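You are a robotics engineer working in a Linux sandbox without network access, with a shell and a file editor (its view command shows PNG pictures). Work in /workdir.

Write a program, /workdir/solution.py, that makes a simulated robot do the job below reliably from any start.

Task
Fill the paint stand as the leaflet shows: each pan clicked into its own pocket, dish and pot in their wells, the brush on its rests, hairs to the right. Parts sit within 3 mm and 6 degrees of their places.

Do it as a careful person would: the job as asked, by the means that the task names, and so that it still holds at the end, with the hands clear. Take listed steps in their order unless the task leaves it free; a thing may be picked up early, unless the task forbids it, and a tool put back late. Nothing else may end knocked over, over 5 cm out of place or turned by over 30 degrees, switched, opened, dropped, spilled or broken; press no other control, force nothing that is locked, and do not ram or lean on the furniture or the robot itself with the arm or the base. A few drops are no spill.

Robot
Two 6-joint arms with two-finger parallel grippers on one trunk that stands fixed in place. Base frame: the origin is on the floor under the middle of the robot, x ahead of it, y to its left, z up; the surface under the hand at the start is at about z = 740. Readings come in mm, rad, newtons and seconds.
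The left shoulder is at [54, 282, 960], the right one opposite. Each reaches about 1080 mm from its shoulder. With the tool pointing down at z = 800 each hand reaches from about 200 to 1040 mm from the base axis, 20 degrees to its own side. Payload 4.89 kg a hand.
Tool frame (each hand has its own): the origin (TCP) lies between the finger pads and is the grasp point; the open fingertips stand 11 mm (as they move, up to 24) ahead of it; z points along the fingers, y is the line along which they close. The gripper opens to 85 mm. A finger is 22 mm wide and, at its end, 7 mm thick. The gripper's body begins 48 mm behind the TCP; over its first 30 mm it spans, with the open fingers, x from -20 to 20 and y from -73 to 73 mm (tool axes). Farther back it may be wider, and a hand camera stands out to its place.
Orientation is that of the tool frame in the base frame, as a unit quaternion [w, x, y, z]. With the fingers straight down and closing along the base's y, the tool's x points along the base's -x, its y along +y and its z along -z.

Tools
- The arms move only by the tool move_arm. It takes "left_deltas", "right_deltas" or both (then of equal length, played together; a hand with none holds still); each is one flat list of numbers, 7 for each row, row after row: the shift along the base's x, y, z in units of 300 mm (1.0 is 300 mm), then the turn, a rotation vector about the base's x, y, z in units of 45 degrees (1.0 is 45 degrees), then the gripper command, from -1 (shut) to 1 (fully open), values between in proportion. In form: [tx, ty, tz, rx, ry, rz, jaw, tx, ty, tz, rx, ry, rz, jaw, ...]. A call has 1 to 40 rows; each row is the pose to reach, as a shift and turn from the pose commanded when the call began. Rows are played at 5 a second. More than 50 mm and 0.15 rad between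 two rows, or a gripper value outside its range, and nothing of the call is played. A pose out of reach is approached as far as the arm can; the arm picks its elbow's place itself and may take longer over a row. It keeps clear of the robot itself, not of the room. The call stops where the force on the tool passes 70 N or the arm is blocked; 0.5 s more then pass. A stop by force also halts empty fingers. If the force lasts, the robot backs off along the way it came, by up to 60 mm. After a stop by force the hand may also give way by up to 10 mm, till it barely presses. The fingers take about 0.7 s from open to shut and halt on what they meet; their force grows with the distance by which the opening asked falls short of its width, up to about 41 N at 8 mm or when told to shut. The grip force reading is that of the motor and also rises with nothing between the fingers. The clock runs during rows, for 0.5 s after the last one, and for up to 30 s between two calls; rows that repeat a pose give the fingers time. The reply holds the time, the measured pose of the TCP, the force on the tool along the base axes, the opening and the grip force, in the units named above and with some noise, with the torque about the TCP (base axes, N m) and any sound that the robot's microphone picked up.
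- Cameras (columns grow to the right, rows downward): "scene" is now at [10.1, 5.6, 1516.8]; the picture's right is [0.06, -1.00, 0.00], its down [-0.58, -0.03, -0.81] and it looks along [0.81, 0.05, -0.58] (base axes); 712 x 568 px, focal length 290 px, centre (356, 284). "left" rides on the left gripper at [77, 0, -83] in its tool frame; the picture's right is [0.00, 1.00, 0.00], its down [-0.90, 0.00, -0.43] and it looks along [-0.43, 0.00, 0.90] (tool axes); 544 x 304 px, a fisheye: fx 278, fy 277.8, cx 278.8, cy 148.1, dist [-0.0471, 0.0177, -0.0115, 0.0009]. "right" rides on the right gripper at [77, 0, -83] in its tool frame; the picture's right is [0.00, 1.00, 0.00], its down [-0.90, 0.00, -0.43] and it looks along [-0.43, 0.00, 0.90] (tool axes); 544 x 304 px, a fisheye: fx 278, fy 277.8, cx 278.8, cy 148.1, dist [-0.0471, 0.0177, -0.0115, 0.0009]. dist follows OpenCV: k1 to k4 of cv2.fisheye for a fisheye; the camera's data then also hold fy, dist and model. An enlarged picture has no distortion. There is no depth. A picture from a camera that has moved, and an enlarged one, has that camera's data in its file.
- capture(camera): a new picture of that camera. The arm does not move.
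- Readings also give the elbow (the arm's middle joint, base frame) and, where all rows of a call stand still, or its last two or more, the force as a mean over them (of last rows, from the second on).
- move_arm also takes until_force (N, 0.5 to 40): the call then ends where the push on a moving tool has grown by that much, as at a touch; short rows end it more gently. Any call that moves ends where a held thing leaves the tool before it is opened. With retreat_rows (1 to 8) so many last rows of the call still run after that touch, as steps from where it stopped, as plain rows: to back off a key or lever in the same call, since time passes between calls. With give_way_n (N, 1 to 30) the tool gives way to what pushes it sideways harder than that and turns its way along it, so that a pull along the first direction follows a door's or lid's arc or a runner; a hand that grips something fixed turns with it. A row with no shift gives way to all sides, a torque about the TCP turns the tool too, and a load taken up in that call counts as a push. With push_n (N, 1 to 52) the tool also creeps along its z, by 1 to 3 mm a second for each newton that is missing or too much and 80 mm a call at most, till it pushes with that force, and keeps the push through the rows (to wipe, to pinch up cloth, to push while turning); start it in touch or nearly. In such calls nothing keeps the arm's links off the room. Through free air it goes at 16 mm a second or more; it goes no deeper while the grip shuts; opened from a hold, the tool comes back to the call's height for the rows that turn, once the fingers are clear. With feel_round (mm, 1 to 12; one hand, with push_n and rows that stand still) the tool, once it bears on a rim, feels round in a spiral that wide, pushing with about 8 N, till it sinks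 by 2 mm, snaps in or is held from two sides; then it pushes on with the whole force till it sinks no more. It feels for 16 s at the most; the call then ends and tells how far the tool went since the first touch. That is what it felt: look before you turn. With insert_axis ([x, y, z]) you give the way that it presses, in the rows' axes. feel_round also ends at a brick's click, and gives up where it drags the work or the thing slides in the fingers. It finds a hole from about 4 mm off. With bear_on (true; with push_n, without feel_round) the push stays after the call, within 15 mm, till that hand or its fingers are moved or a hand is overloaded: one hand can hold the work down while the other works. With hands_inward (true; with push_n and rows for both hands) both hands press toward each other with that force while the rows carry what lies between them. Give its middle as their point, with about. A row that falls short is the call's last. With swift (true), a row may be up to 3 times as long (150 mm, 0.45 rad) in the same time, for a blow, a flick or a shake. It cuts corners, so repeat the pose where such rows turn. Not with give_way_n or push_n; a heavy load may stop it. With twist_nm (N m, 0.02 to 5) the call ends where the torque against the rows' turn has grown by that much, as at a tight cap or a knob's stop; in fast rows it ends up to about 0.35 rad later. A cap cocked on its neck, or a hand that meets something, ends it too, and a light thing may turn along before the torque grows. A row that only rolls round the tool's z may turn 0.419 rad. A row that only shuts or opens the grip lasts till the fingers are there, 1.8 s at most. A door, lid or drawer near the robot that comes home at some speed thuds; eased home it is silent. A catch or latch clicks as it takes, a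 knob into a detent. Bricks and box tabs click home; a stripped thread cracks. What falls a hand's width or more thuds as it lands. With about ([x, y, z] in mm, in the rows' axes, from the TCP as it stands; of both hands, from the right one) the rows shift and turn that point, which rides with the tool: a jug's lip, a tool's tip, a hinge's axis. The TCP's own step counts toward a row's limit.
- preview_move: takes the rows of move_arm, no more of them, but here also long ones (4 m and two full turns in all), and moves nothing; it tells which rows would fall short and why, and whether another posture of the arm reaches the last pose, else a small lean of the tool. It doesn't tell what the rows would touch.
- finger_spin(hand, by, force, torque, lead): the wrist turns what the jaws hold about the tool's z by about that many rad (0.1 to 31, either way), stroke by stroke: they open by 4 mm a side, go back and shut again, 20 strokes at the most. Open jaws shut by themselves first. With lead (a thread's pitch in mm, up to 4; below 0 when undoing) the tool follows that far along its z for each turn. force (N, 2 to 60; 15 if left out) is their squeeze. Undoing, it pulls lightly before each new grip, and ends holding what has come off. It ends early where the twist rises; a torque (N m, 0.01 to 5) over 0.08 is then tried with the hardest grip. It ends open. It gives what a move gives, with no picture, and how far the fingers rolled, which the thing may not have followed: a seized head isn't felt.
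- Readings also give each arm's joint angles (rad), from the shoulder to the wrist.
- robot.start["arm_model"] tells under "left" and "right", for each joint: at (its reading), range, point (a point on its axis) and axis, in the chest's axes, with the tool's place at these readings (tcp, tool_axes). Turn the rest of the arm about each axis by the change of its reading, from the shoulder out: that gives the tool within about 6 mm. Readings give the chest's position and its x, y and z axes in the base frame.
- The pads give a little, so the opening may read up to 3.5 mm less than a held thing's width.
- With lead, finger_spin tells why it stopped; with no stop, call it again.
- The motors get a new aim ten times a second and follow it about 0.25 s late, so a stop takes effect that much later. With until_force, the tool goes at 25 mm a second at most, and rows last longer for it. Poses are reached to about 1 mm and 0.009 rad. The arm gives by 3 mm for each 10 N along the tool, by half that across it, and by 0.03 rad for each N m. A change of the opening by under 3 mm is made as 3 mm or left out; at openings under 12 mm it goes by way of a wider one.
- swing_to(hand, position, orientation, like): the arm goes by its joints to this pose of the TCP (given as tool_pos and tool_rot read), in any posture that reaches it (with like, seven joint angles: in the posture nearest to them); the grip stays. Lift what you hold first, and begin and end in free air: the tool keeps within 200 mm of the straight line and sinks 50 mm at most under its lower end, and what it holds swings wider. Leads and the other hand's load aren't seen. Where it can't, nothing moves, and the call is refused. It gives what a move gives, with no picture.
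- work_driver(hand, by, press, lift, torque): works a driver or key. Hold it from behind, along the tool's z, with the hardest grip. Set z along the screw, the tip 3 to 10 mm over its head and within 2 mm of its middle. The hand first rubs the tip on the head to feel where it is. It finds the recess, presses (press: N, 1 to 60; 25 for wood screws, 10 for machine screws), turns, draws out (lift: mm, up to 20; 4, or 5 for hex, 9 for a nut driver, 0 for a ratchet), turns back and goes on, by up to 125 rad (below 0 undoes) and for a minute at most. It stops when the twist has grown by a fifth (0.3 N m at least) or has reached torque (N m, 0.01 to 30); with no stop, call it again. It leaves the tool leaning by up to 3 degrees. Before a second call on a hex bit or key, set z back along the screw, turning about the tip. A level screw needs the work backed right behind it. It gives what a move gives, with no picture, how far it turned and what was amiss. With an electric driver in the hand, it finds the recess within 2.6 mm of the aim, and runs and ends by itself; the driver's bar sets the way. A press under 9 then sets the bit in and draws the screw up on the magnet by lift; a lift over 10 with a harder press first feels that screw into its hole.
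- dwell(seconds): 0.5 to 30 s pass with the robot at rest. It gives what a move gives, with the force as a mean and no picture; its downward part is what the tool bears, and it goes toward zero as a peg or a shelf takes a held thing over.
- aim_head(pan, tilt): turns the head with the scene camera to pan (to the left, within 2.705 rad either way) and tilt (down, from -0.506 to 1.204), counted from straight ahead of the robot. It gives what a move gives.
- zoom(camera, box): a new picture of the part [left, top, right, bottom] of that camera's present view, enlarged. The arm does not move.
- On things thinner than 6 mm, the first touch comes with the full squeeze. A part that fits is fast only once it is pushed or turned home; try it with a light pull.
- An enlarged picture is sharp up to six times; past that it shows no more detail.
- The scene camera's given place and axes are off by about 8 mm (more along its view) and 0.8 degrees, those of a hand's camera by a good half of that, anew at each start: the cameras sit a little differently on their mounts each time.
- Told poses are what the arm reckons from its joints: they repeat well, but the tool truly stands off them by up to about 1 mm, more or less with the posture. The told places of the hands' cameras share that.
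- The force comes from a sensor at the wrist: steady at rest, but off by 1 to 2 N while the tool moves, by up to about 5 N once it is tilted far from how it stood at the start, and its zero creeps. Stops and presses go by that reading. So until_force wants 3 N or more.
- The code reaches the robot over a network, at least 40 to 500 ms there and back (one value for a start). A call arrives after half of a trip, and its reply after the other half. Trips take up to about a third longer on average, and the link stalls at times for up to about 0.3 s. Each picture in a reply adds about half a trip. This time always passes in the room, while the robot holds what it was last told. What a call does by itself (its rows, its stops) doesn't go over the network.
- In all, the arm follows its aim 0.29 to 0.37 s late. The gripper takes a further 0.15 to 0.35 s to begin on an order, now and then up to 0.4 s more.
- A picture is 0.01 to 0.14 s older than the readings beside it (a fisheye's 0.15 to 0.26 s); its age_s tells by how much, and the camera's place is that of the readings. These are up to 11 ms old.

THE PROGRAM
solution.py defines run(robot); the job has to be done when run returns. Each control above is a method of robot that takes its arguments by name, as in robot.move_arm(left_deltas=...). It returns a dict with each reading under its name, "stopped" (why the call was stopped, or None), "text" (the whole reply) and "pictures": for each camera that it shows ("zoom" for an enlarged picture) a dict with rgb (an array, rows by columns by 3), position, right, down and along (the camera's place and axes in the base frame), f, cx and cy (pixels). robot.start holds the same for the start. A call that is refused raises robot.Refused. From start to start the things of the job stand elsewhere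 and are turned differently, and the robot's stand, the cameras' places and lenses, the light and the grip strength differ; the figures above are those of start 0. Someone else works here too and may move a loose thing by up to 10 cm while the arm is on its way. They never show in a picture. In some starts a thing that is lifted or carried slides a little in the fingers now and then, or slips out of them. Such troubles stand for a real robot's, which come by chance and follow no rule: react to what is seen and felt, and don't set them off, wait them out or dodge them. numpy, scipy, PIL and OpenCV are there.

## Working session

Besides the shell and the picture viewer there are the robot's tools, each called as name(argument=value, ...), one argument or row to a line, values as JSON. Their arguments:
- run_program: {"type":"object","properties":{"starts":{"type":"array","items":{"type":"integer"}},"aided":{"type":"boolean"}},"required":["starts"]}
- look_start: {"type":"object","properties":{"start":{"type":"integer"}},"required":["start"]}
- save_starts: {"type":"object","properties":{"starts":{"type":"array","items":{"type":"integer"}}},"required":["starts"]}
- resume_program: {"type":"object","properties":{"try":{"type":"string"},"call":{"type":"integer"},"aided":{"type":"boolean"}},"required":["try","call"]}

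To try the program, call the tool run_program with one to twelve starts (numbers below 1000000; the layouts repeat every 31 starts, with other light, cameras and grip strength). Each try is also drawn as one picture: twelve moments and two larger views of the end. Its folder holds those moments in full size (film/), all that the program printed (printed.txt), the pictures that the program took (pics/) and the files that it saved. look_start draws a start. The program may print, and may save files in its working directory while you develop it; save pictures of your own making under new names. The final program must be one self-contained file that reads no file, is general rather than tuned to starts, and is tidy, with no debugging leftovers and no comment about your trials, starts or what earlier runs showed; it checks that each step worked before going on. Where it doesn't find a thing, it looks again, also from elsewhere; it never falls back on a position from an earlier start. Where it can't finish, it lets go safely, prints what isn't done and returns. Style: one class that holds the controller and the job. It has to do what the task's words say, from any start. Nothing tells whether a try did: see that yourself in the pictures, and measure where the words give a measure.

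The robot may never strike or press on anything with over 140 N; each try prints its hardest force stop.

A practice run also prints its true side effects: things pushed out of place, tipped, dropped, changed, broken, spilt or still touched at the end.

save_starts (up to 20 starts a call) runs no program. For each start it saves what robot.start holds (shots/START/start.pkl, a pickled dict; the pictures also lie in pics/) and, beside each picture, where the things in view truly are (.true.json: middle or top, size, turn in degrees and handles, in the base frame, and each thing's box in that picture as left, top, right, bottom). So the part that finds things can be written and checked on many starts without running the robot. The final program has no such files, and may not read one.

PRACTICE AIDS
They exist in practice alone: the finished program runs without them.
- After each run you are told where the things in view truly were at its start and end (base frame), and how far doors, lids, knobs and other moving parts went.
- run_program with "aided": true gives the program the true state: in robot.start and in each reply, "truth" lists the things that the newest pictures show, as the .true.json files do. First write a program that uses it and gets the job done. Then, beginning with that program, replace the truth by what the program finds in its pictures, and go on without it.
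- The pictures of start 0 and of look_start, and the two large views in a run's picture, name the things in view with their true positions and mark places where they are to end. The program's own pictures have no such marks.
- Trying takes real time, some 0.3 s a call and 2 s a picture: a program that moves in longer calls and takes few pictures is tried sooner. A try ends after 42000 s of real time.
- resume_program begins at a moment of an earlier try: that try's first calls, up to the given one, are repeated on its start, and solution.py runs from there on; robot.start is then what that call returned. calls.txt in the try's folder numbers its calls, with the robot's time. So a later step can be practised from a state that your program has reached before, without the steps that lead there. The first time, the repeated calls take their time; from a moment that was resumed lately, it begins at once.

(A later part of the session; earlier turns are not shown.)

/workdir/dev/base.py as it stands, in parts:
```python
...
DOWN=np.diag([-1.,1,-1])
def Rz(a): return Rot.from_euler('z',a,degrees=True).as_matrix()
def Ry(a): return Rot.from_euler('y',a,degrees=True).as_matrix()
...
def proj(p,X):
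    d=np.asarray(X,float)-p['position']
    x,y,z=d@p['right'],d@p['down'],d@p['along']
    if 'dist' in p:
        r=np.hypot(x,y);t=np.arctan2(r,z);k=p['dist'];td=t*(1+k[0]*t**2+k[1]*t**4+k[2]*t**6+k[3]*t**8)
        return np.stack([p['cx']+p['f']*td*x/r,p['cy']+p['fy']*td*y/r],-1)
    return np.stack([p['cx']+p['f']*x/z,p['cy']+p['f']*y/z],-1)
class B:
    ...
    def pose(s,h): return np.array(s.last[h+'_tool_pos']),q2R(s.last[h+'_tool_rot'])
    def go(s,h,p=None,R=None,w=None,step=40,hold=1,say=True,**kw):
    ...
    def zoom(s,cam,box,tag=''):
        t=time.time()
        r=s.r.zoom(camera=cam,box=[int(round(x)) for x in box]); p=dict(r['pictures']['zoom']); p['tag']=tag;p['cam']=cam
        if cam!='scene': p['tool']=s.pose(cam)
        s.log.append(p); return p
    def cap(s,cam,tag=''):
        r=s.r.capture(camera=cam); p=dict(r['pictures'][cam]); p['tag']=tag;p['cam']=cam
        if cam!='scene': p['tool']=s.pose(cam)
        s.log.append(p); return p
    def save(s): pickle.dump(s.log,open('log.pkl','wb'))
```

View /workdir/dev/a.png

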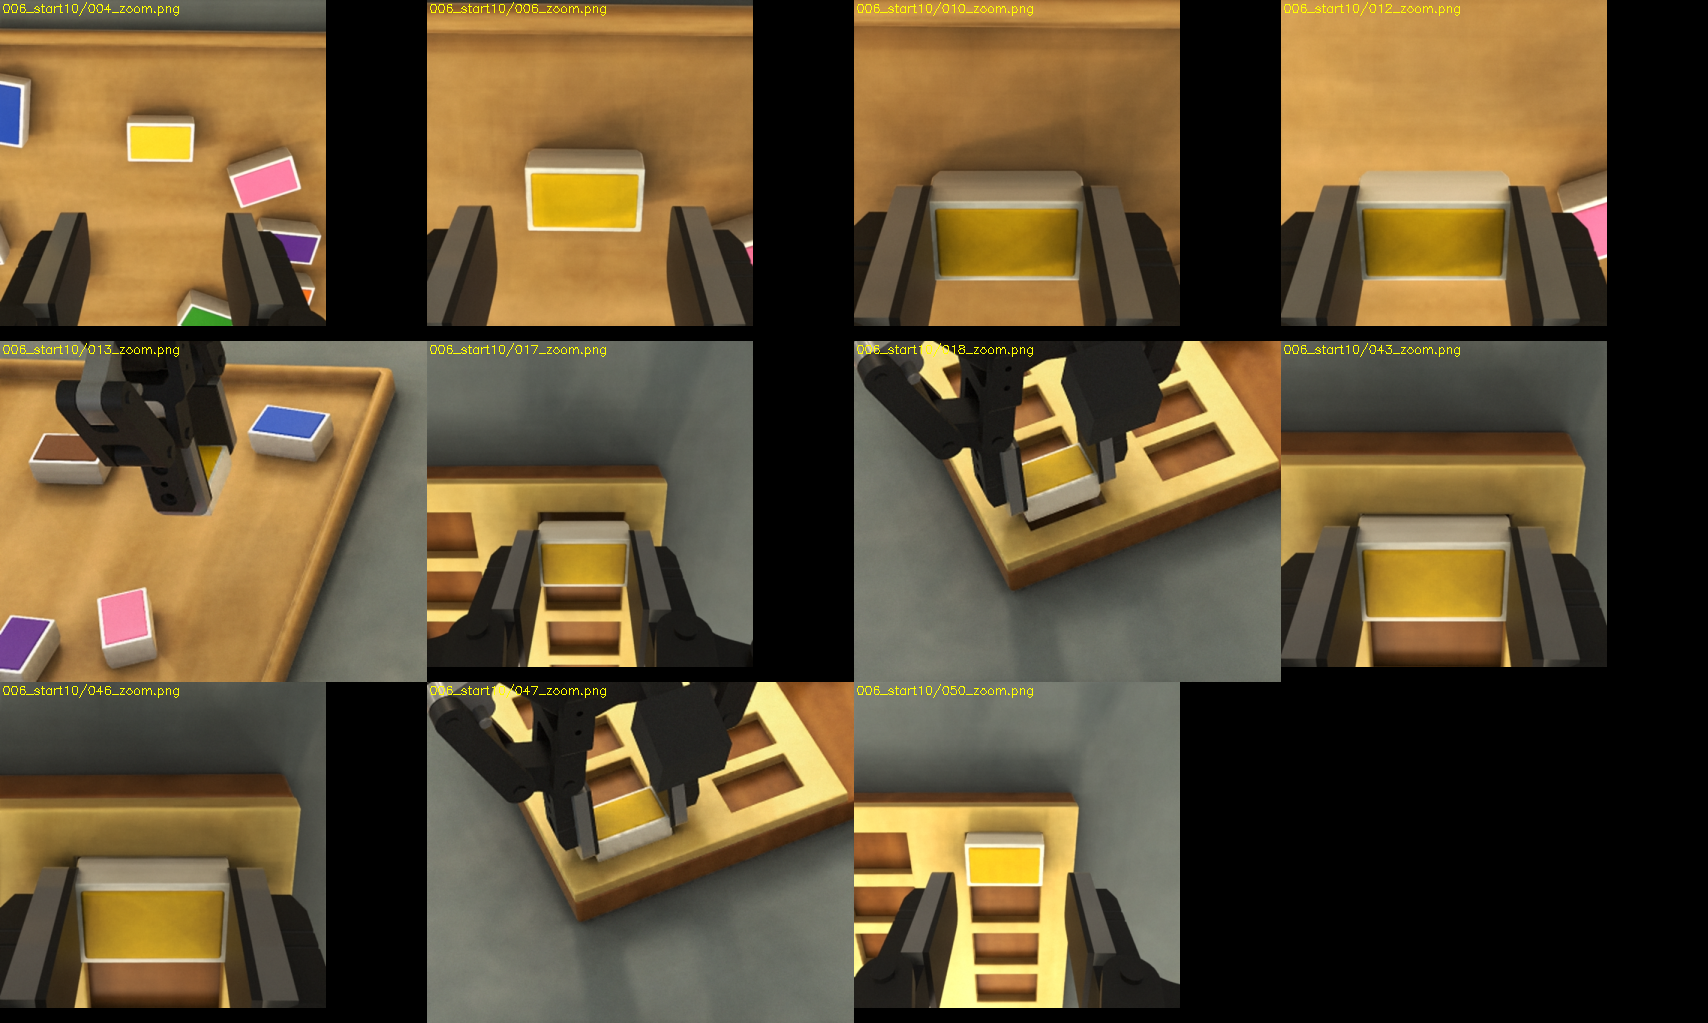

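```bash
cd /workdir; cat dev/base.py > solution.py; cat >> solution.py <<'E'
def run(robot):
    b=B(robot)
    T={}
    def tr(n):
        T.update({t['name']:t for t in b.last['truth']}); return T[n]
    def W(x,y,z):
        st=tr('wooden paint stand');c=np.array(st['centre']);c[2]=0
        return c+Rz(st['yaw'])@[x,y,z]
    S=Rz(tr('wooden paint stand')['yaw'])
    b.go('right',[550,-400,1000],say=False)
    def rel(d,n=1,hold=1,tag='',**kw):
        rows=[]
        for k in list(range(1,n+1))+[n]*hold: rows+=[*(np.array(d)*k/n/300),0,0,0,b.jaw['left']]
        r=robot.move_arm(left_deltas=[float(x) for x in rows],**kw);b.last=r
        if tag: print(tag,r['t'],r['left_tool_pos'],r['left_contact_force'],r['left_grip_width'],{k[:22]:str(v)[:30] for k,v in r.items() if k not in robot.start and 'allow' not in k and 'right' not in k})
        return r
    for n,name in enumerate('yellow orange red pink green blue purple brown'.split()):
        px,py=-104+26*(n%4),(43,-11)[n//4]
        t=tr(name+' paint pan');a=(t['yaw']+70)%180-70;R=Rz(a)@DOWN;X=np.array(t['centre'])
        b.go('left',[X[0],X[1],815],R,w=38,say=False)
        b.go('left',[X[0],X[1],751.5+23.4],R,step=8,say=False);b.go('left',w=0,hold=5,say=False)
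        rel([0,0,35],4)
        b.go('left',W(px,py,810),S@DOWN,step=25,say=False)
        b.last={**b.last,'truth':robot.zoom(camera='left',box=[170,70,390,250])['truth']}
        b.go('left',W(px,py,792),S@DOWN,step=25,say=False)
        rel([0,0,-14],10,0,until_force=4,tag=name+' touch')
        if n>=5:
            b.jaw['left']=37/42.5-1;rel([0,0,0],1,4);rel([0,0,15],2)
            b.jaw['left']=8/42.5-1;rel([0,0,0],1,4);rel([0,0,-20],10,0,until_force=4,tag=' touch top')
        for F in ((10,15,20,25,30,40,50) if n in (0,1,2,5) else (30,50)):
            r=rel([0,0,0],1,7,push_n=F,tag=f' push{F}')
            if 'heard' in r: break
        if n<5: b.jaw['left']=37/42.5-1;rel([0,0,0],1,4)
        rel([0,0,30],2)
        b.last={**b.last,'truth':robot.zoom(camera='left',box=[170,70,390,250])['truth']}
        print(tr(name+' paint pan')['foot_top_z'],tr('wooden paint stand')['centre'])
    print(' '*2500)
E
```

```text
(no output)
```

run_program(
  starts=[10],
  aided=true,
)

```text
start 10: the program ran to its end; ended at 259 s after 124 calls; force stops 0; side effects: none; picture: runs/007_start10/film.png
truly, at the start (base frame, mm): wooden paint stand middle [808.0, 36.0, 754.0], turned 20.0 degrees; enamel mixing dish middle [863.0, -209.0, 753.0], turned -75.0 degrees; enamel water pot middle [888.0, -306.0, 770.0], turned -79.0 degrees; red mop brush middle [766.0, -281.0, 759.0], turned -79.0 degrees; yellow paint pan middle [836.0, 250.0, 750.0], turned -99.0 degrees; orange paint pan middle [779.0, 360.0, 750.0], turned 166.0 degrees; red paint pan middle [938.0, 292.0, 750.0], turned 0.0 degrees; pink paint pan middle [790.0, 278.0, 750.0], turned -77.0 degrees; green paint pan middle [826.0, 365.0, 750.0], turned 57.0 degrees; blue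 paint pan middle [902.0, 226.0, 750.0], turned -19.0 degrees; purple paint pan middle [780.0, 318.0, 750.0], turned -105.0 degrees; brown paint pan middle [897.0, 317.0, 750.0], turned 171.0 degrees; paint pan tray middle [845.0, 307.0, 746.0], turned -99.0 degrees; yellow t-shirt middle [829.0, 612.0, 778.0], its own corners (two of the hem, then the upper outer ends) [[772.0, 616.0, 745.0], [810.0, 610.0, 745.0], [854.0, 516.0, 745.0], [782.0, 691.0, 745.0]], the middle of its top edge [924.0, 605.0, 745.0], 20% lying open; water pot tray middle [839.0, -265.0, 750.0], turned -79.0 degrees; plywood shirt bin middle [830.0, 605.0, 765.0], turned -90.0 degrees
truly, at the end (base frame, mm): wooden paint stand middle [814.0, 39.0, 754.0], turned 20.0 degrees; enamel mixing dish middle [863.0, -209.0, 753.0], turned -75.0 degrees; enamel water pot middle [888.0, -306.0, 770.0], turned -79.0 degrees; red mop brush middle [766.0, -281.0, 759.0], turned -79.0 degrees; yellow paint pan middle [701.0, 45.0, 759.0], turned -160.0 degrees; orange paint pan middle [726.0, 53.0, 759.0], turned -161.0 degrees; red paint pan middle [750.0, 62.0, 759.0], turned 19.0 degrees; pink paint pan middle [775.0, 71.0, 759.0], turned -160.0 degrees; green paint pan middle [719.0, -6.0, 759.0], turned 19.0 degrees; blue paint pan middle [744.0, 3.0, 759.0], turned 20.0 degrees; purple paint pan middle [768.0, 11.0, 759.0], turned -160.0 degrees; brown paint pan middle [793.0, 20.0, 759.0], turned -160.0 degrees; water pot tray middle [839.0, -265.0, 750.0], turned -79.0 degrees; paint pan tray middle [845.0, 307.0, 746.0], turned -99.0 degrees; watercolour set leaflet middle [1118.0, -33.0, 873.0], turned -89.0 degrees
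```

```bash
cd /workdir; cat runs/007_start10/printed.txt | cut -c1-220 | sed 's/  */ /g'
```

```text
yellow touch 19.3 [696.1, 41.2, 784.2] [0.2, 1.1, 1.6] 30.0 {'stopped in row 8 (left': 'the force on the tool changed '}
 push10 21.8 [696.5, 41.1, 784.1] [-2.7, 1.9, 9.2] 30.0 {'left_mean force': '[-2.29, 2.07, 9.05]'}
 push15 24.3 [696.5, 41.1, 784.0] [-4.1, 2.7, 15.4] 30.0 {'left_mean force': '[-4.09, 2.91, 14.51]'}
 push20 26.7 [696.5, 41.1, 784.0] [-5.5, 3.5, 19.5] 30.0 {'left_mean force': '[-5.46, 3.54, 19.29]'}
 push25 29.2 [696.5, 41.0, 783.9] [-7.1, 4.0, 23.5] 30.0 {'left_mean force': '[-6.78, 4.26, 24.11]'}
 push30 31.7 [696.5, 41.0, 783.9] [-8.3, 5.0, 29.5] 30.0 {'left_mean force': '[-8.23, 4.99, 29.42]'}
 push40 34.1 [696.6, 41.1, 780.4] [-10.3, 6.2, 40.0] 30.0 {'left_mean force': '[-10.18, 6.01, 37.13]', 'heard': 'snap'}
[752.0, 765.0] [809.0, 36.0, 754.0]
orange touch 55.7 [720.7, 50.1, 785.9] [-0.4, 0.6, 0.8] 30.0 {'stopped in row 6 (left': 'the force on the tool changed '}
 push10 58.2 [720.9, 49.6, 785.7] [-3.1, 1.5, 8.6] 30.0 {'left_mean force': '[-2.89, 1.31, 9.14]'}
 push15 60.7 [720.9, 49.6, 785.6] [-5.4, 2.3, 16.6] 30.0 {'left_mean force': '[-4.78, 2.26, 14.53]'}
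 push20 63.1 [720.9, 49.6, 785.5] [-5.7, 2.9, 18.5] 30.0 {'left_mean force': '[-6.19, 2.87, 19.22]'}
 push25 65.6 [720.8, 49.7, 784.5] [-7.5, 3.9, 25.2] 30.0 {'left_mean force': '[-7.35, 3.88, 23.92]', 'heard': 'snap'}
[752.0, 765.0] [810.0, 36.0, 754.0]
red touch 88.1 [746.7, 58.9, 784.3] [0.4, -0.2, 0.9] 30.0 {'stopped in row 9 (left': 'the force on the tool changed '}
 push10 90.5 [747.1, 58.5, 784.1] [-2.1, 0.9, 10.4] 30.0 {'left_mean force': '[-1.81, 0.77, 9.28]'}
 push15 93.0 [747.0, 58.5, 784.1] [-2.1, 1.7, 15.7] 30.0 {'left_mean force': '[-1.68, 1.48, 14.17]'}
 push20 95.5 [747.1, 58.5, 784.0] [-2.8, 2.2, 19.4] 30.0 {'left_mean force': '[-2.95, 2.11, 19.2]'}
 push25 98.0 [747.1, 58.5, 784.0] [-4.3, 2.9, 25.3] 30.0 {'left_mean force': '[-4.44, 2.77, 24.59]'}
 push30 100.5 [747.1, 58.5, 783.9] [-6.6, 3.6, 30.9] 30.0 {'left_mean force': '[-5.92, 3.42, 29.47]'}
 push40 102.9 [747.4, 59.0, 780.3] [-9.2, 5.3, 39.0] 30.0 {'left_mean force': '[-8.94, 4.92, 37.0]', 'heard': 'snap'}
[752.0, 765.0] [810.0, 36.0, 754.0]
pink touch 125.7 [771.1, 68.0, 784.0] [0.4, 0.5, 1.0] 30.0 {'stopped in row 9 (left': 'the force on the tool changed '}
 push30 128.1 [770.8, 67.7, 782.7] [-8.8, 4.0, 29.2] 30.0 {'left_mean force': '[-7.06, 3.34, 24.08]', 'heard': 'snap'}
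[752.0, 765.0] [811.0, 36.0, 754.0]
green touch 150.8 [717.5, -10.2, 783.8] [0.1, 0.2, 0.5] 30.0 {'stopped in row 10 (lef': 'the force on the tool changed '}
 push30 153.3 [717.5, -10.2, 783.5] [-8.0, 5.3, 30.0] 30.0 {'left_mean force': '[-6.25, 4.23, 24.77]'}
 push50 155.7 [717.4, -10.1, 780.2] [-10.6, 7.5, 49.9] 30.0 {'left_mean force': '[-10.2, 6.54, 45.8]', 'heard': 'snap'}
[752.0, 765.0] [812.0, 36.0, 754.0]
blue touch 177.4 [743.1, 2.7, 784.0] [0.2, -0.1, 1.3] 30.0 {'stopped in row 8 (left': 'the force on the tool changed '}
 touch top 185.7 [742.6, 2.5, 790.4] [0.2, 0.3, 0.6] 7.7 {'stopped in row 7 (left': 'the force on the tool changed '}
 push10 188.2 [742.8, 2.4, 790.2] [-2.5, -0.3, 9.5] 7.7 {'left_mean force': '[-2.12, 0.29, 9.21]'}
 push15 190.7 [742.8, 2.3, 790.1] [-3.9, 0.4, 14.8] 7.7 {'left_mean force': '[-3.9, 0.16, 14.48]'}
 push20 193.2 [742.9, 2.3, 790.1] [-5.1, 1.4, 19.3] 7.7 {'left_mean force': '[-5.32, 0.95, 19.25]'}
 push25 195.6 [742.9, 2.4, 789.1] [-7.0, 1.8, 23.7] 7.7 {'left_mean force': '[-6.95, 1.78, 24.14]', 'heard': 'snap'}
[752.0, 765.0] [814.0, 39.0, 754.0]
purple touch 214.3 [768.2, 11.0, 784.7] [0.1, 0.8, 1.4] 30.0 {'stopped in row 8 (left': 'the force on the tool changed '}
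 touch top 222.4 [768.4, 10.8, 790.4] [-0.6, 0.5, 0.7] 7.7 {'stopped in row 7 (left': 'the force on the tool changed '}
 push30 224.9 [768.2, 10.9, 789.0] [-8.1, 3.9, 28.9] 7.9 {'left_mean force': '[-7.16, 3.26, 24.0]', 'heard': 'snap'}
[752.0, 765.0] [814.0, 39.0, 754.0]
brown touch 243.8 [793.2, 20.3, 786.6] [-0.6, 0.6, 1.5] 30.0 {'stopped in row 6 (left': 'the force on the tool changed '}
 touch top 252.3 [792.9, 19.9, 790.4] [-0.8, 0.6, 1.4] 7.7 {'stopped in row 8 (left': 'the force on the tool changed '}
 push30 254.8 [793.0, 19.5, 790.0] [-9.0, 2.4, 29.8] 7.9 {'left_mean force': '[-7.68, 2.52, 24.37]'}
 push50 257.3 [793.2, 19.2, 788.9] [-14.7, 4.8, 50.0] 8.9 {'left_mean force': '[-14.26, 4.65, 46.68]', 'heard': 'snap'}
[752.0, 765.0] [814.0, 39.0, 754.0]
 
```

```bash
cd /workdir
cat dev/base.py > solution.py; cat >> solution.py <<'E'
def run(robot):
    b=B(robot);h='right'
    T={t['name']:t for t in robot.start['truth']}
    def look(box=[150,50,410,260],tag=''):
        r=robot.zoom(camera=h,box=box);T.update({t['name']:t for t in r['truth']})
        p=dict(r['pictures']['zoom']);p['tag']=tag;p['tool']=b.pose(h);p['T']=dict(T);b.log.append(p)
    def W(x,y,z):
        st=T['wooden paint stand'];c=np.array(st['centre']);c[2]=0
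        return c+Rz(st['yaw'])@[x,y,z]
    def say(n='wooden paint stand'): print('   ',n,T[n]['centre'],T[n]['yaw'],T[n]['tilt'],T[n]['foot_top_z'])
    def scene():
        p=robot.start['pictures']['scene']; u=proj(p,b.pose(h)[0]-[0,0,10]); b.zoom('scene',[u[0]-40,u[1]-32,u[0]+40,u[1]+32])
    def go(*a,**k): k.setdefault('say',False); return b.go(h,*a,**k)
    def up(z):
        for i in range(2): p=b.pose(h)[0]; go([p[0],p[1],z],step=20)
    b.go('left',[500,420,1000],say=False)
    def drag(x,y,a,w,tip,zt,d,turn=0):
        R=Rz(T['wooden paint stand']['yaw']+a)@DOWN
        go(W(x,y,850),R,w=w+10);go(W(x,y,zt+tip),R,step=10);go(w=0,hold=5,say=True);scene();look();say()
        go(b.pose(h)[0]+d,Rz(turn)@R,step=10,say=True);look();say()
        go(w=w+10,hold=4);up(860);look();say()
    drag(-7,-11,90,18.5,24,753,[-80,0,0])
    drag(91.3,-6,90,67.4,16.9,753,[-80,0,0])
    drag(-119.4,-11,90,11,24,753,[-40,-30,0],-10)
    for n,x,y,a,w,tip,gz in (('enamel mixing dish',30,17,90,54,20.2,9),('enamel water pot',94,34,90,46,21.7,30),('red mop brush',0,-56,0,10,24,-1)):
        t=T[n];X=np.array(t['centre']);R=Rz(t['yaw']+a)@DOWN;foot=t['foot_top_z'][0]
        go([X[0],X[1],900],R,w=w+14);look(tag=n+' high')
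        go([X[0],X[1],foot+gz+tip+40],R);look(tag=n+' mid')
        go([X[0],X[1],foot+gz+tip],R,step=8);go(w=0,hold=5,say=True);look(tag=n+' grip');scene()
        up(776+gz+tip+6);look(tag=n+' held');say(n)
        R=Rz(T['wooden paint stand']['yaw']+a)@DOWN
        go(W(x,y,776+gz+tip+6),R,step=25)
        go(W(x,y,(763 if w>10 else 773)+gz+tip),R,step=10);look(tag=n+' over');scene()
        go(W(x,y,(748 if w>10 else 758)+gz+tip),R,step=1.5,until_force=4,hold=0,say=True);look(tag=n+' in');say(n)
        go(w=w+10,hold=4);up(880);look(tag=n+' after');say(n);say()
    drag(30,-10,90,54,20.2,761,[120,20,0],8)
    for n in('enamel mixing dish','enamel water pot','red mop brush'): say(n)
    go([800,-120,900],Ry(-45)@DOWN,w=85);b.cap(h);look([150,0,400,200],'leaf')
    b.save()
    print(' '*2500)
E
```

```text
(no output)
```

run_program(
  starts=[12],
  aided=true,
)

```text
start 12: the program crashed; ended at 142 s after 92 calls; force stops 0; side effects: paint pot is still touched; paint brush is still touched; picture: runs/008_start12/film.png
truly, at the start (base frame, mm): wooden paint stand middle [818.0, 12.0, 754.0], turned -85.0 degrees; enamel mixing dish middle [873.0, -248.0, 753.0], turned -85.0 degrees; enamel water pot middle [880.0, -348.0, 770.0], turned -89.0 degrees; red mop brush middle [764.0, -301.0, 759.0], turned -89.0 degrees; yellow paint pan middle [852.0, 247.0, 750.0], turned -84.0 degrees; orange paint pan middle [783.0, 370.0, 750.0], turned 170.0 degrees; red paint pan middle [901.0, 284.0, 750.0], turned -88.0 degrees; pink paint pan middle [748.0, 272.0, 750.0], turned 49.0 degrees; green paint pan middle [837.0, 344.0, 750.0], turned -84.0 degrees; blue paint pan middle [900.0, 226.0, 750.0], turned -86.0 degrees; purple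 paint pan middle [812.0, 300.0, 750.0], turned 29.0 degrees; brown paint pan middle [915.0, 338.0, 750.0], turned -16.0 degrees; water pot tray middle [839.0, -298.0, 750.0], turned -89.0 degrees; paint pan tray middle [835.0, 286.0, 746.0], turned -91.0 degrees; yellow t-shirt middle [829.0, 612.0, 778.0], its own corners (two of the hem, then the upper outer ends) [[772.0, 616.0, 745.0], [810.0, 610.0, 745.0], [854.0, 516.0, 745.0], [782.0, 691.0, 745.0]], the middle of its top edge [924.0, 605.0, 745.0], 20% lying open; plywood shirt bin middle [830.0, 605.0, 765.0], turned -90.0 degrees
truly, at the end (base frame, mm): wooden paint stand middle [528.0, 105.0, 754.0], turned -114.0 degrees; enamel mixing dish middle [531.0, 71.0, 761.0], turned -113.0 degrees; enamel water pot middle [515.0, 11.0, 783.0], turned -109.0 degrees; red mop brush middle [545.0, -17.0, 778.0], turned -94.0 degrees; yellow paint pan middle [852.0, 247.0, 750.0], turned -84.0 degrees; orange paint pan middle [783.0, 370.0, 750.0], turned 170.0 degrees; red paint pan middle [901.0, 284.0, 750.0], turned -88.0 degrees; pink paint pan middle [748.0, 272.0, 750.0], turned 49.0 degrees; green paint pan middle [837.0, 344.0, 750.0], turned -84.0 degrees; blue paint pan middle [900.0, 226.0, 750.0], turned -86.0 degrees; purple paint pan middle [812.0, 300.0, 750.0], turned 29.0 degrees; brown paint pan middle [915.0, 338.0, 750.0], turned -16.0 degrees; water pot tray middle [838.0, -298.0, 750.0], turned -89.0 degrees; paint pan tray middle [835.0, 286.0, 746.0], turned -91.0 degrees; yellow t-shirt middle [829.0, 612.0, 778.0], its own corners (two of the hem, then the upper outer ends) [[772.0, 616.0, 745.0], [810.0, 610.0, 745.0], [854.0, 516.0, 745.0], [782.0, 691.0, 745.0]], the middle of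 its top edge [924.0, 605.0, 745.0], 20% lying open
h as was asked; the commanded pose now lies on the row's line, as far along as the tool got {'stopped in row 10 (right hand)': "the force on the tool changed by as much as was asked; the commanded pose now lies on the row's line, as far along as the tool got"}
    enamel mixing dish [615.0, -52.0, 761.0] -94.0 0 [752.0, 770.0]
    enamel mixing dish [615.0, -52.0, 761.0] -94.0 0 [752.0, 770.0]
    wooden paint stand [601.0, -21.0, 754.0] -94.0 0 [740.0, 769.0]
right t 99.2 aim None at [880.5, -348.8, 795.5] F [-0.7, -1.4, 0.3] w 46.0 42.1 None {'right_mean force': [-0.75, -1.38, 0.3]}
    enamel water pot [880.0, -349.0, 808.0] -89.0 0 [782.0, 834.0]
right t 113.1 aim [ 628.4 -117.1  799.7] at [628.6, -117.4, 803.6] F [0.3, -1.0, 0.7] w 46.0 41.9 stopped in row 10 (right hand): the force on the tool changed by as much as was asked; the commanded pose now lies on the row's line, as far along as the tool got {'stopped in row 10 (right hand)': "the force on the tool changed by as much as was asked; the commanded pose now lies on the row's line, as far along as the tool got"}
    enamel water pot [628.0, -118.0, 778.0] -94.0 0 [752.0, 804.0]
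    enamel water pot [628.0, -117.0, 778.0] -94.0 0 [752.0, 804.0]
    wooden paint stand [601.0, -21.0, 754.0] -94.0 0 [740.0, 769.0]
right t 130.8 aim None at [763.7, -301.5, 777.5] F [0.5, -1.1, 0.2] w 10.0 42.9 None {'right_mean force': [0.5, -0.83, 0.06]}
    red mop brush [764.0, -301.0, 786.0] -89.0 0 [781.0, 791.0]
Traceback (most recent call last):
  File "solution.py", line 74, in run
    go(W(x,y,(748 if w>10 else 758)+gz+tip),R,step=1.5,until_force=4,hold=0,say=True);look(tag=n+' in');say(n)
    ~~^^^^^^^^^^^^^^^^^^^^^^^^^^^^^^^^^^^^^^^^^^^^^^^^^^^^^^^^^^^^^^^^^^^^^^^^^^^^^^^
  File "solution.py", line 53, in go
    def go(*a,**k): k.setdefault('say',False); return b.go(h,*a,**k)
                                                      ~~~~^^^^^^^^^^
  File "solution.py", line 28, in go
    r=s.r.move_arm(**{h+'_deltas':[float(x) for x in rows]},**kw); s.last=r
Refused: deltas must be a list of 7 to 280 entries
```

```bash
cd /workdir; cat runs/008_start12/printed.txt | cut -c1-130 | sed 's/  */ /g'; python3 - <<'E'
import pickle,cv2,numpy as np
L=pickle.load(open('/workdir/runs/008_start12/log.pkl','rb'))
s=[p for p in L if p['tag'].split(' ')[-1] in('high','mid','over','after','leaf')]+[p for p in L if p.get('cam')=='scene'][-3:]
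ims=[cv2.resize(p['rgb'],(380,380),interpolation=cv2.INTER_AREA) for p in s]
cv2.imwrite('/workdir/dev/a.png',np.vstack([np.hstack(ims[i:i+4]) for i in range(0,16,4)])[...,::-1])
E
```

```text
right t 10.9 aim None at [806.6, 17.2, 776.9] F [-0.6, -1.4, -0.2] w 18.5 42.8 None {'right_mean force': [-0.06, -0.68, 0.2]}
 wooden paint stand [818.0, 11.0, 755.0] -85.0 0 [740.0, 769.0]
right t 14.6 aim [726.6 17.2 776.9] at [727.0, 17.7, 776.6] F [0.2, -0.3, 0.0] w 18.5 43.1 None {}
 wooden paint stand [738.0, 11.0, 754.0] -85.0 0 [740.0, 769.0]
 wooden paint stand [738.0, 11.0, 754.0] -85.0 0 [740.0, 769.0]
right t 28.7 aim None at [739.7, -81.1, 769.6] F [-0.7, -1.0, 0.3] w 67.2 42.9 None {'right_mean force': [-0.54, 0.16, 0.65]}
 wooden paint stand [739.0, 10.0, 755.0] -85.0 0 [740.0, 769.0]
right t 32.4 aim [659.7 -81.1 769.6] at [660.2, -80.5, 769.6] F [1.6, -0.5, -0.2] w 67.2 42.4 None {}
 wooden paint stand [660.0, 11.0, 754.0] -85.0 0 [740.0, 769.0]
 wooden paint stand [659.0, 11.0, 754.0] -85.0 0 [740.0, 769.0]
right t 47.0 aim None at [637.8, 128.7, 776.7] F [-0.7, -0.9, 0.7] w 11.2 42.7 None {'right_mean force': [-0.61, -0.58, 1.07]}
 wooden paint stand [659.0, 10.0, 755.0] -85.0 0 [740.0, 769.0]
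right t 50.1 aim [597.8 98.7 776.7] at [598.0, 98.9, 777.1] F [0.7, -1.1, 0.7] w 11.2 42.4 None {}
 wooden paint stand [601.0, -21.0, 754.0] -94.0 0 [740.0, 769.0]
 wooden paint stand [601.0, -21.0, 754.0] -94.0 0 [740.0, 769.0]
right t 68.2 aim None at [873.0, -248.7, 773.6] F [0.3, -0.6, 0.0] w 53.5 42.4 None {'right_mean force': [0.32, -0.51, 0.12]}
 enamel mixing dish [873.0, -249.0, 790.0] -85.0 0 [781.0, 799.0]
right t 81.6 aim [615.9 -52.1 777.2] at [615.6, -52.0, 781.7] F [0.1, -0.5, 0.2] w 53.5 42.6 stopped in row 10 (right hand): the f
 enamel mixing dish [615.0, -52.0, 761.0] -94.0 0 [752.0, 770.0]
 enamel mixing dish [615.0, -52.0, 761.0] -94.0 0 [752.0, 770.0]
 wooden paint stand [601.0, -21.0, 754.0] -94.0 0 [740.0, 769.0]
right t 99.2 aim None at [880.5, -348.8, 795.5] F [-0.7, -1.4, 0.3] w 46.0 42.1 None {'right_mean force': [-0.75, -1.38, 0.3]}
 enamel water pot [880.0, -349.0, 808.0] -89.0 0 [782.0, 834.0]
right t 113.1 aim [ 628.4 -117.1 799.7] at [628.6, -117.4, 803.6] F [0.3, -1.0, 0.7] w 46.0 41.9 stopped in row 10 (right hand): 
 enamel water pot [628.0, -118.0, 778.0] -94.0 0 [752.0, 804.0]
 enamel water pot [628.0, -117.0, 778.0] -94.0 0 [752.0, 804.0]
 wooden paint stand [601.0, -21.0, 754.0] -94.0 0 [740.0, 769.0]
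right t 130.8 aim None at [763.7, -301.5, 777.5] F [0.5, -1.1, 0.2] w 10.0 42.9 None {'right_mean force': [0.5, -0.83, 0.06]}
 red mop brush [764.0, -301.0, 786.0] -89.0 0 [781.0, 791.0]
Traceback (most recent call last):
 File "solution.py", line 74, in run
 go(W(x,y,(748 if w>10 else 758)+gz+tip),R,step=1.5,until_force=4,hold=0,say=True);look(tag=n+' in');say(n)
 ~~^^^^^^^^^^^^^^^^^^^^^^^^^^^^^^^^^^^^^^^^^^^^^^^^^^^^^^^^^^^^^^^^^^^^^^^^^^^^^^^
 File "solution.py", line 53, in go
 def go(*a,**k): k.setdefault('say',False); return b.go(h,*a,**k)
 ~~~~^^^^^^^^^^
 File "solution.py", line 28, in go
 r=s.r.move_arm(**{h+'_deltas':[float(x) for x in rows]},**kw); s.last=r
Refused: deltas must be a list of 7 to 280 entriesTraceback (most recent call last):
  File "<stdin>", line 2, in <module>
FileNotFoundError: [Errno 2] No such file or directory: '/workdir/runs/008_start12/log.pkl'
```

View /workdir/dev/a.png

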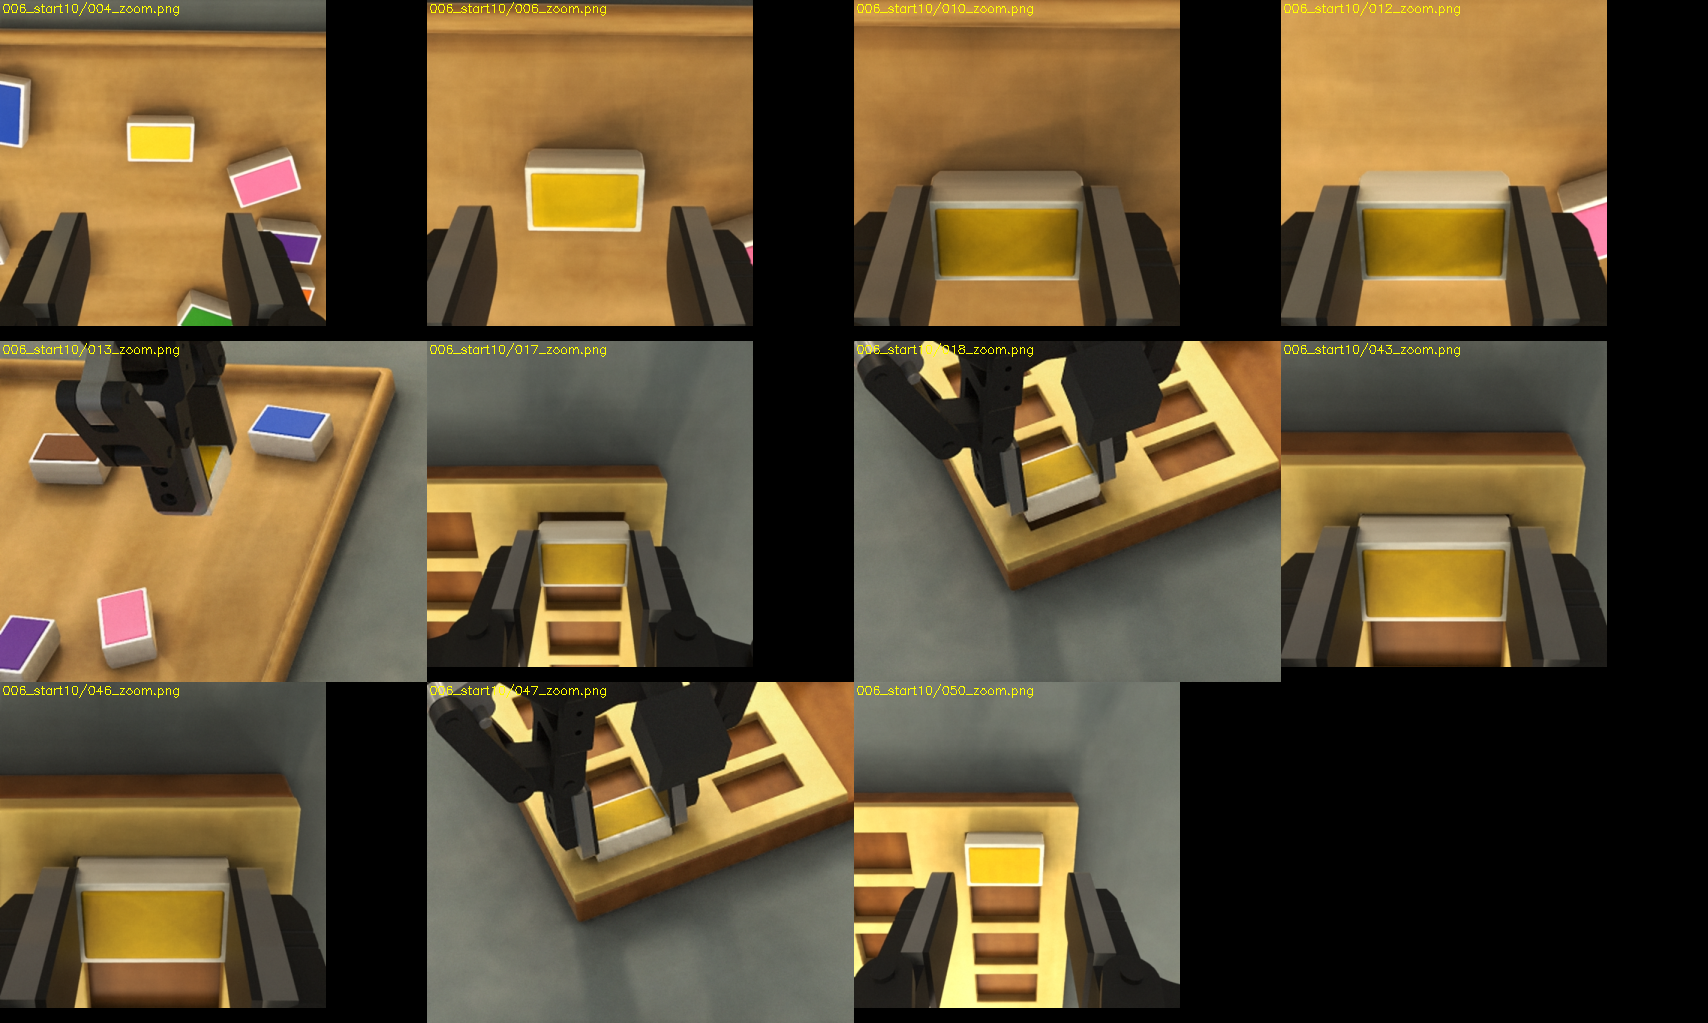

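```bash
cd /workdir; sed -i 's/776+gz+tip+6/(776 if w>10 else 812)+gz+tip+6/g; /drag(-7,-11,90/d; /drag(91.3,-6/d; s/drag(-119.4,-11,90,11,24,753,\[-40,-30,0\],-10)/drag(-7,-11,90,18.5,24,753,[-200,-30,0],-10)/' solution.py
```

```text
(no output)
```

run_program(
  starts=[12],
  aided=true,
)

```text
start 12: the program ran to its end; ended at 144 s after 89 calls; force stops 0; side effects: none; picture: runs/009_start12/film.png
truly, at the start (base frame, mm): wooden paint stand middle [818.0, 12.0, 754.0], turned -85.0 degrees; enamel mixing dish middle [873.0, -248.0, 753.0], turned -85.0 degrees; enamel water pot middle [880.0, -348.0, 770.0], turned -89.0 degrees; red mop brush middle [764.0, -301.0, 759.0], turned -89.0 degrees; yellow paint pan middle [852.0, 247.0, 750.0], turned -84.0 degrees; orange paint pan middle [783.0, 370.0, 750.0], turned 170.0 degrees; red paint pan middle [901.0, 284.0, 750.0], turned -88.0 degrees; pink paint pan middle [748.0, 272.0, 750.0], turned 49.0 degrees; green paint pan middle [837.0, 344.0, 750.0], turned -84.0 degrees; blue paint pan middle [900.0, 226.0, 750.0], turned -86.0 degrees; purple paint pan middle [812.0, 300.0, 750.0], turned 29.0 degrees; brown paint pan middle [915.0, 338.0, 750.0], turned -16.0 degrees; water pot tray middle [839.0, -298.0, 750.0], turned -89.0 degrees; paint pan tray middle [835.0, 286.0, 746.0], turned -91.0 degrees; yellow t-shirt middle [829.0, 612.0, 778.0], its own corners (two of the hem, then the upper outer ends) [[772.0, 616.0, 745.0], [810.0, 610.0, 745.0], [854.0, 516.0, 745.0], [782.0, 691.0, 745.0]], the middle of its top edge [924.0, 605.0, 745.0], 20% lying open; plywood shirt bin middle [830.0, 605.0, 765.0], turned -90.0 degrees
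truly, at the end (base frame, mm): wooden paint stand middle [732.0, 0.0, 754.0], turned -86.0 degrees; enamel mixing dish middle [752.0, -27.0, 761.0], turned -86.0 degrees; enamel water pot middle [772.0, -92.0, 778.0], turned -86.0 degrees; red mop brush middle [676.0, -4.0, 767.0], turned -86.0 degrees; yellow paint pan middle [852.0, 247.0, 750.0], turned -84.0 degrees; orange paint pan middle [783.0, 370.0, 750.0], turned 170.0 degrees; red paint pan middle [901.0, 284.0, 750.0], turned -88.0 degrees; pink paint pan middle [748.0, 272.0, 750.0], turned 49.0 degrees; green paint pan middle [837.0, 344.0, 750.0], turned -84.0 degrees; blue paint pan middle [900.0, 226.0, 750.0], turned -86.0 degrees; purple paint pan middle [812.0, 300.0, 750.0], turned 29.0 degrees; brown paint pan middle [915.0, 338.0, 750.0], turned -16.0 degrees; water pot tray middle [839.0, -298.0, 750.0], turned -89.0 degrees; watercolour set leaflet middle [1101.0, 58.0, 873.0], turned -84.0 degrees; paint pan tray middle [835.0, 286.0, 746.0], turned -91.0 degrees; yellow t-shirt middle [829.0, 612.0, 778.0], its own corners (two of the hem, then the upper outer ends) [[772.0, 616.0, 745.0], [810.0, 610.0, 745.0], [854.0, 516.0, 745.0], [782.0, 691.0, 745.0]], the middle of its top edge [924.0, 605.0, 745.0], 20% lying open
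```

```bash
cd /workdir; cat runs/009_start12/printed.txt | cut -c1-130 | sed 's/  */ /g' | tail -n 16; python3 - <<'E'
import pickle,cv2,numpy as np
L=pickle.load(open('/workdir/runs/009_start12/log.pkl','rb'))
s=[p for p in L if p['tag'].split(' ')[-1] in('high','mid','over','after','leaf')]+[p for p in L if p.get('cam')=='scene'][-3:]
ims=[cv2.resize(p['rgb'],(380,380),interpolation=cv2.INTER_AREA) for p in s]
cv2.imwrite('/workdir/dev/a.png',np.vstack([np.hstack(ims[i:i+4]) for i in range(0,16,4)])[...,::-1])
E
```

```text
 wooden paint stand [617.0, -20.0, 754.0] -95.0 0 [740.0, 769.0]
right t 97.5 aim None at [763.8, -300.7, 777.3] F [0.3, -1.6, -0.3] w 10.0 42.9 None {'right_mean force': [0.2, -1.33, 0.12]}
 red mop brush [764.0, -301.0, 823.0] -89.0 1 [818.0, 828.0]
right t 112.5 aim [561.2 -15.1 781. ] at [561.6, -15.2, 785.4] F [-0.7, -0.1, 0.9] w 10.0 42.8 stopped in row 11 (right hand): the
 red mop brush [561.0, -16.0, 767.0] -95.0 0 [762.0, 773.0]
 red mop brush [561.0, -16.0, 767.0] -95.0 0 [762.0, 772.0]
 wooden paint stand [617.0, -20.0, 754.0] -95.0 0 [740.0, 769.0]
right t 128.7 aim None at [604.3, -49.0, 782.0] F [-0.2, -1.0, 0.1] w 54.0 42.3 None {'right_mean force': [-0.29, -1.15, 0.35]}
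 wooden paint stand [617.0, -20.0, 754.0] -95.0 0 [740.0, 769.0]
right t 133.4 aim [724.3 -29. 782. ] at [723.5, -28.8, 782.0] F [-1.8, -0.2, 0.4] w 54.0 41.8 None {}
 wooden paint stand [732.0, 0.0, 754.0] -86.0 0 [740.0, 769.0]
 wooden paint stand [732.0, 0.0, 754.0] -86.0 0 [740.0, 769.0]
 enamel mixing dish [752.0, -27.0, 761.0] -86.0 0 [752.0, 770.0]
 enamel water pot [772.0, -92.0, 778.0] -86.0 0 [752.0, 804.0]
 red mop brush [676.0, -4.0, 767.0] -86.0 1 [762.0, 772.0]
 
```

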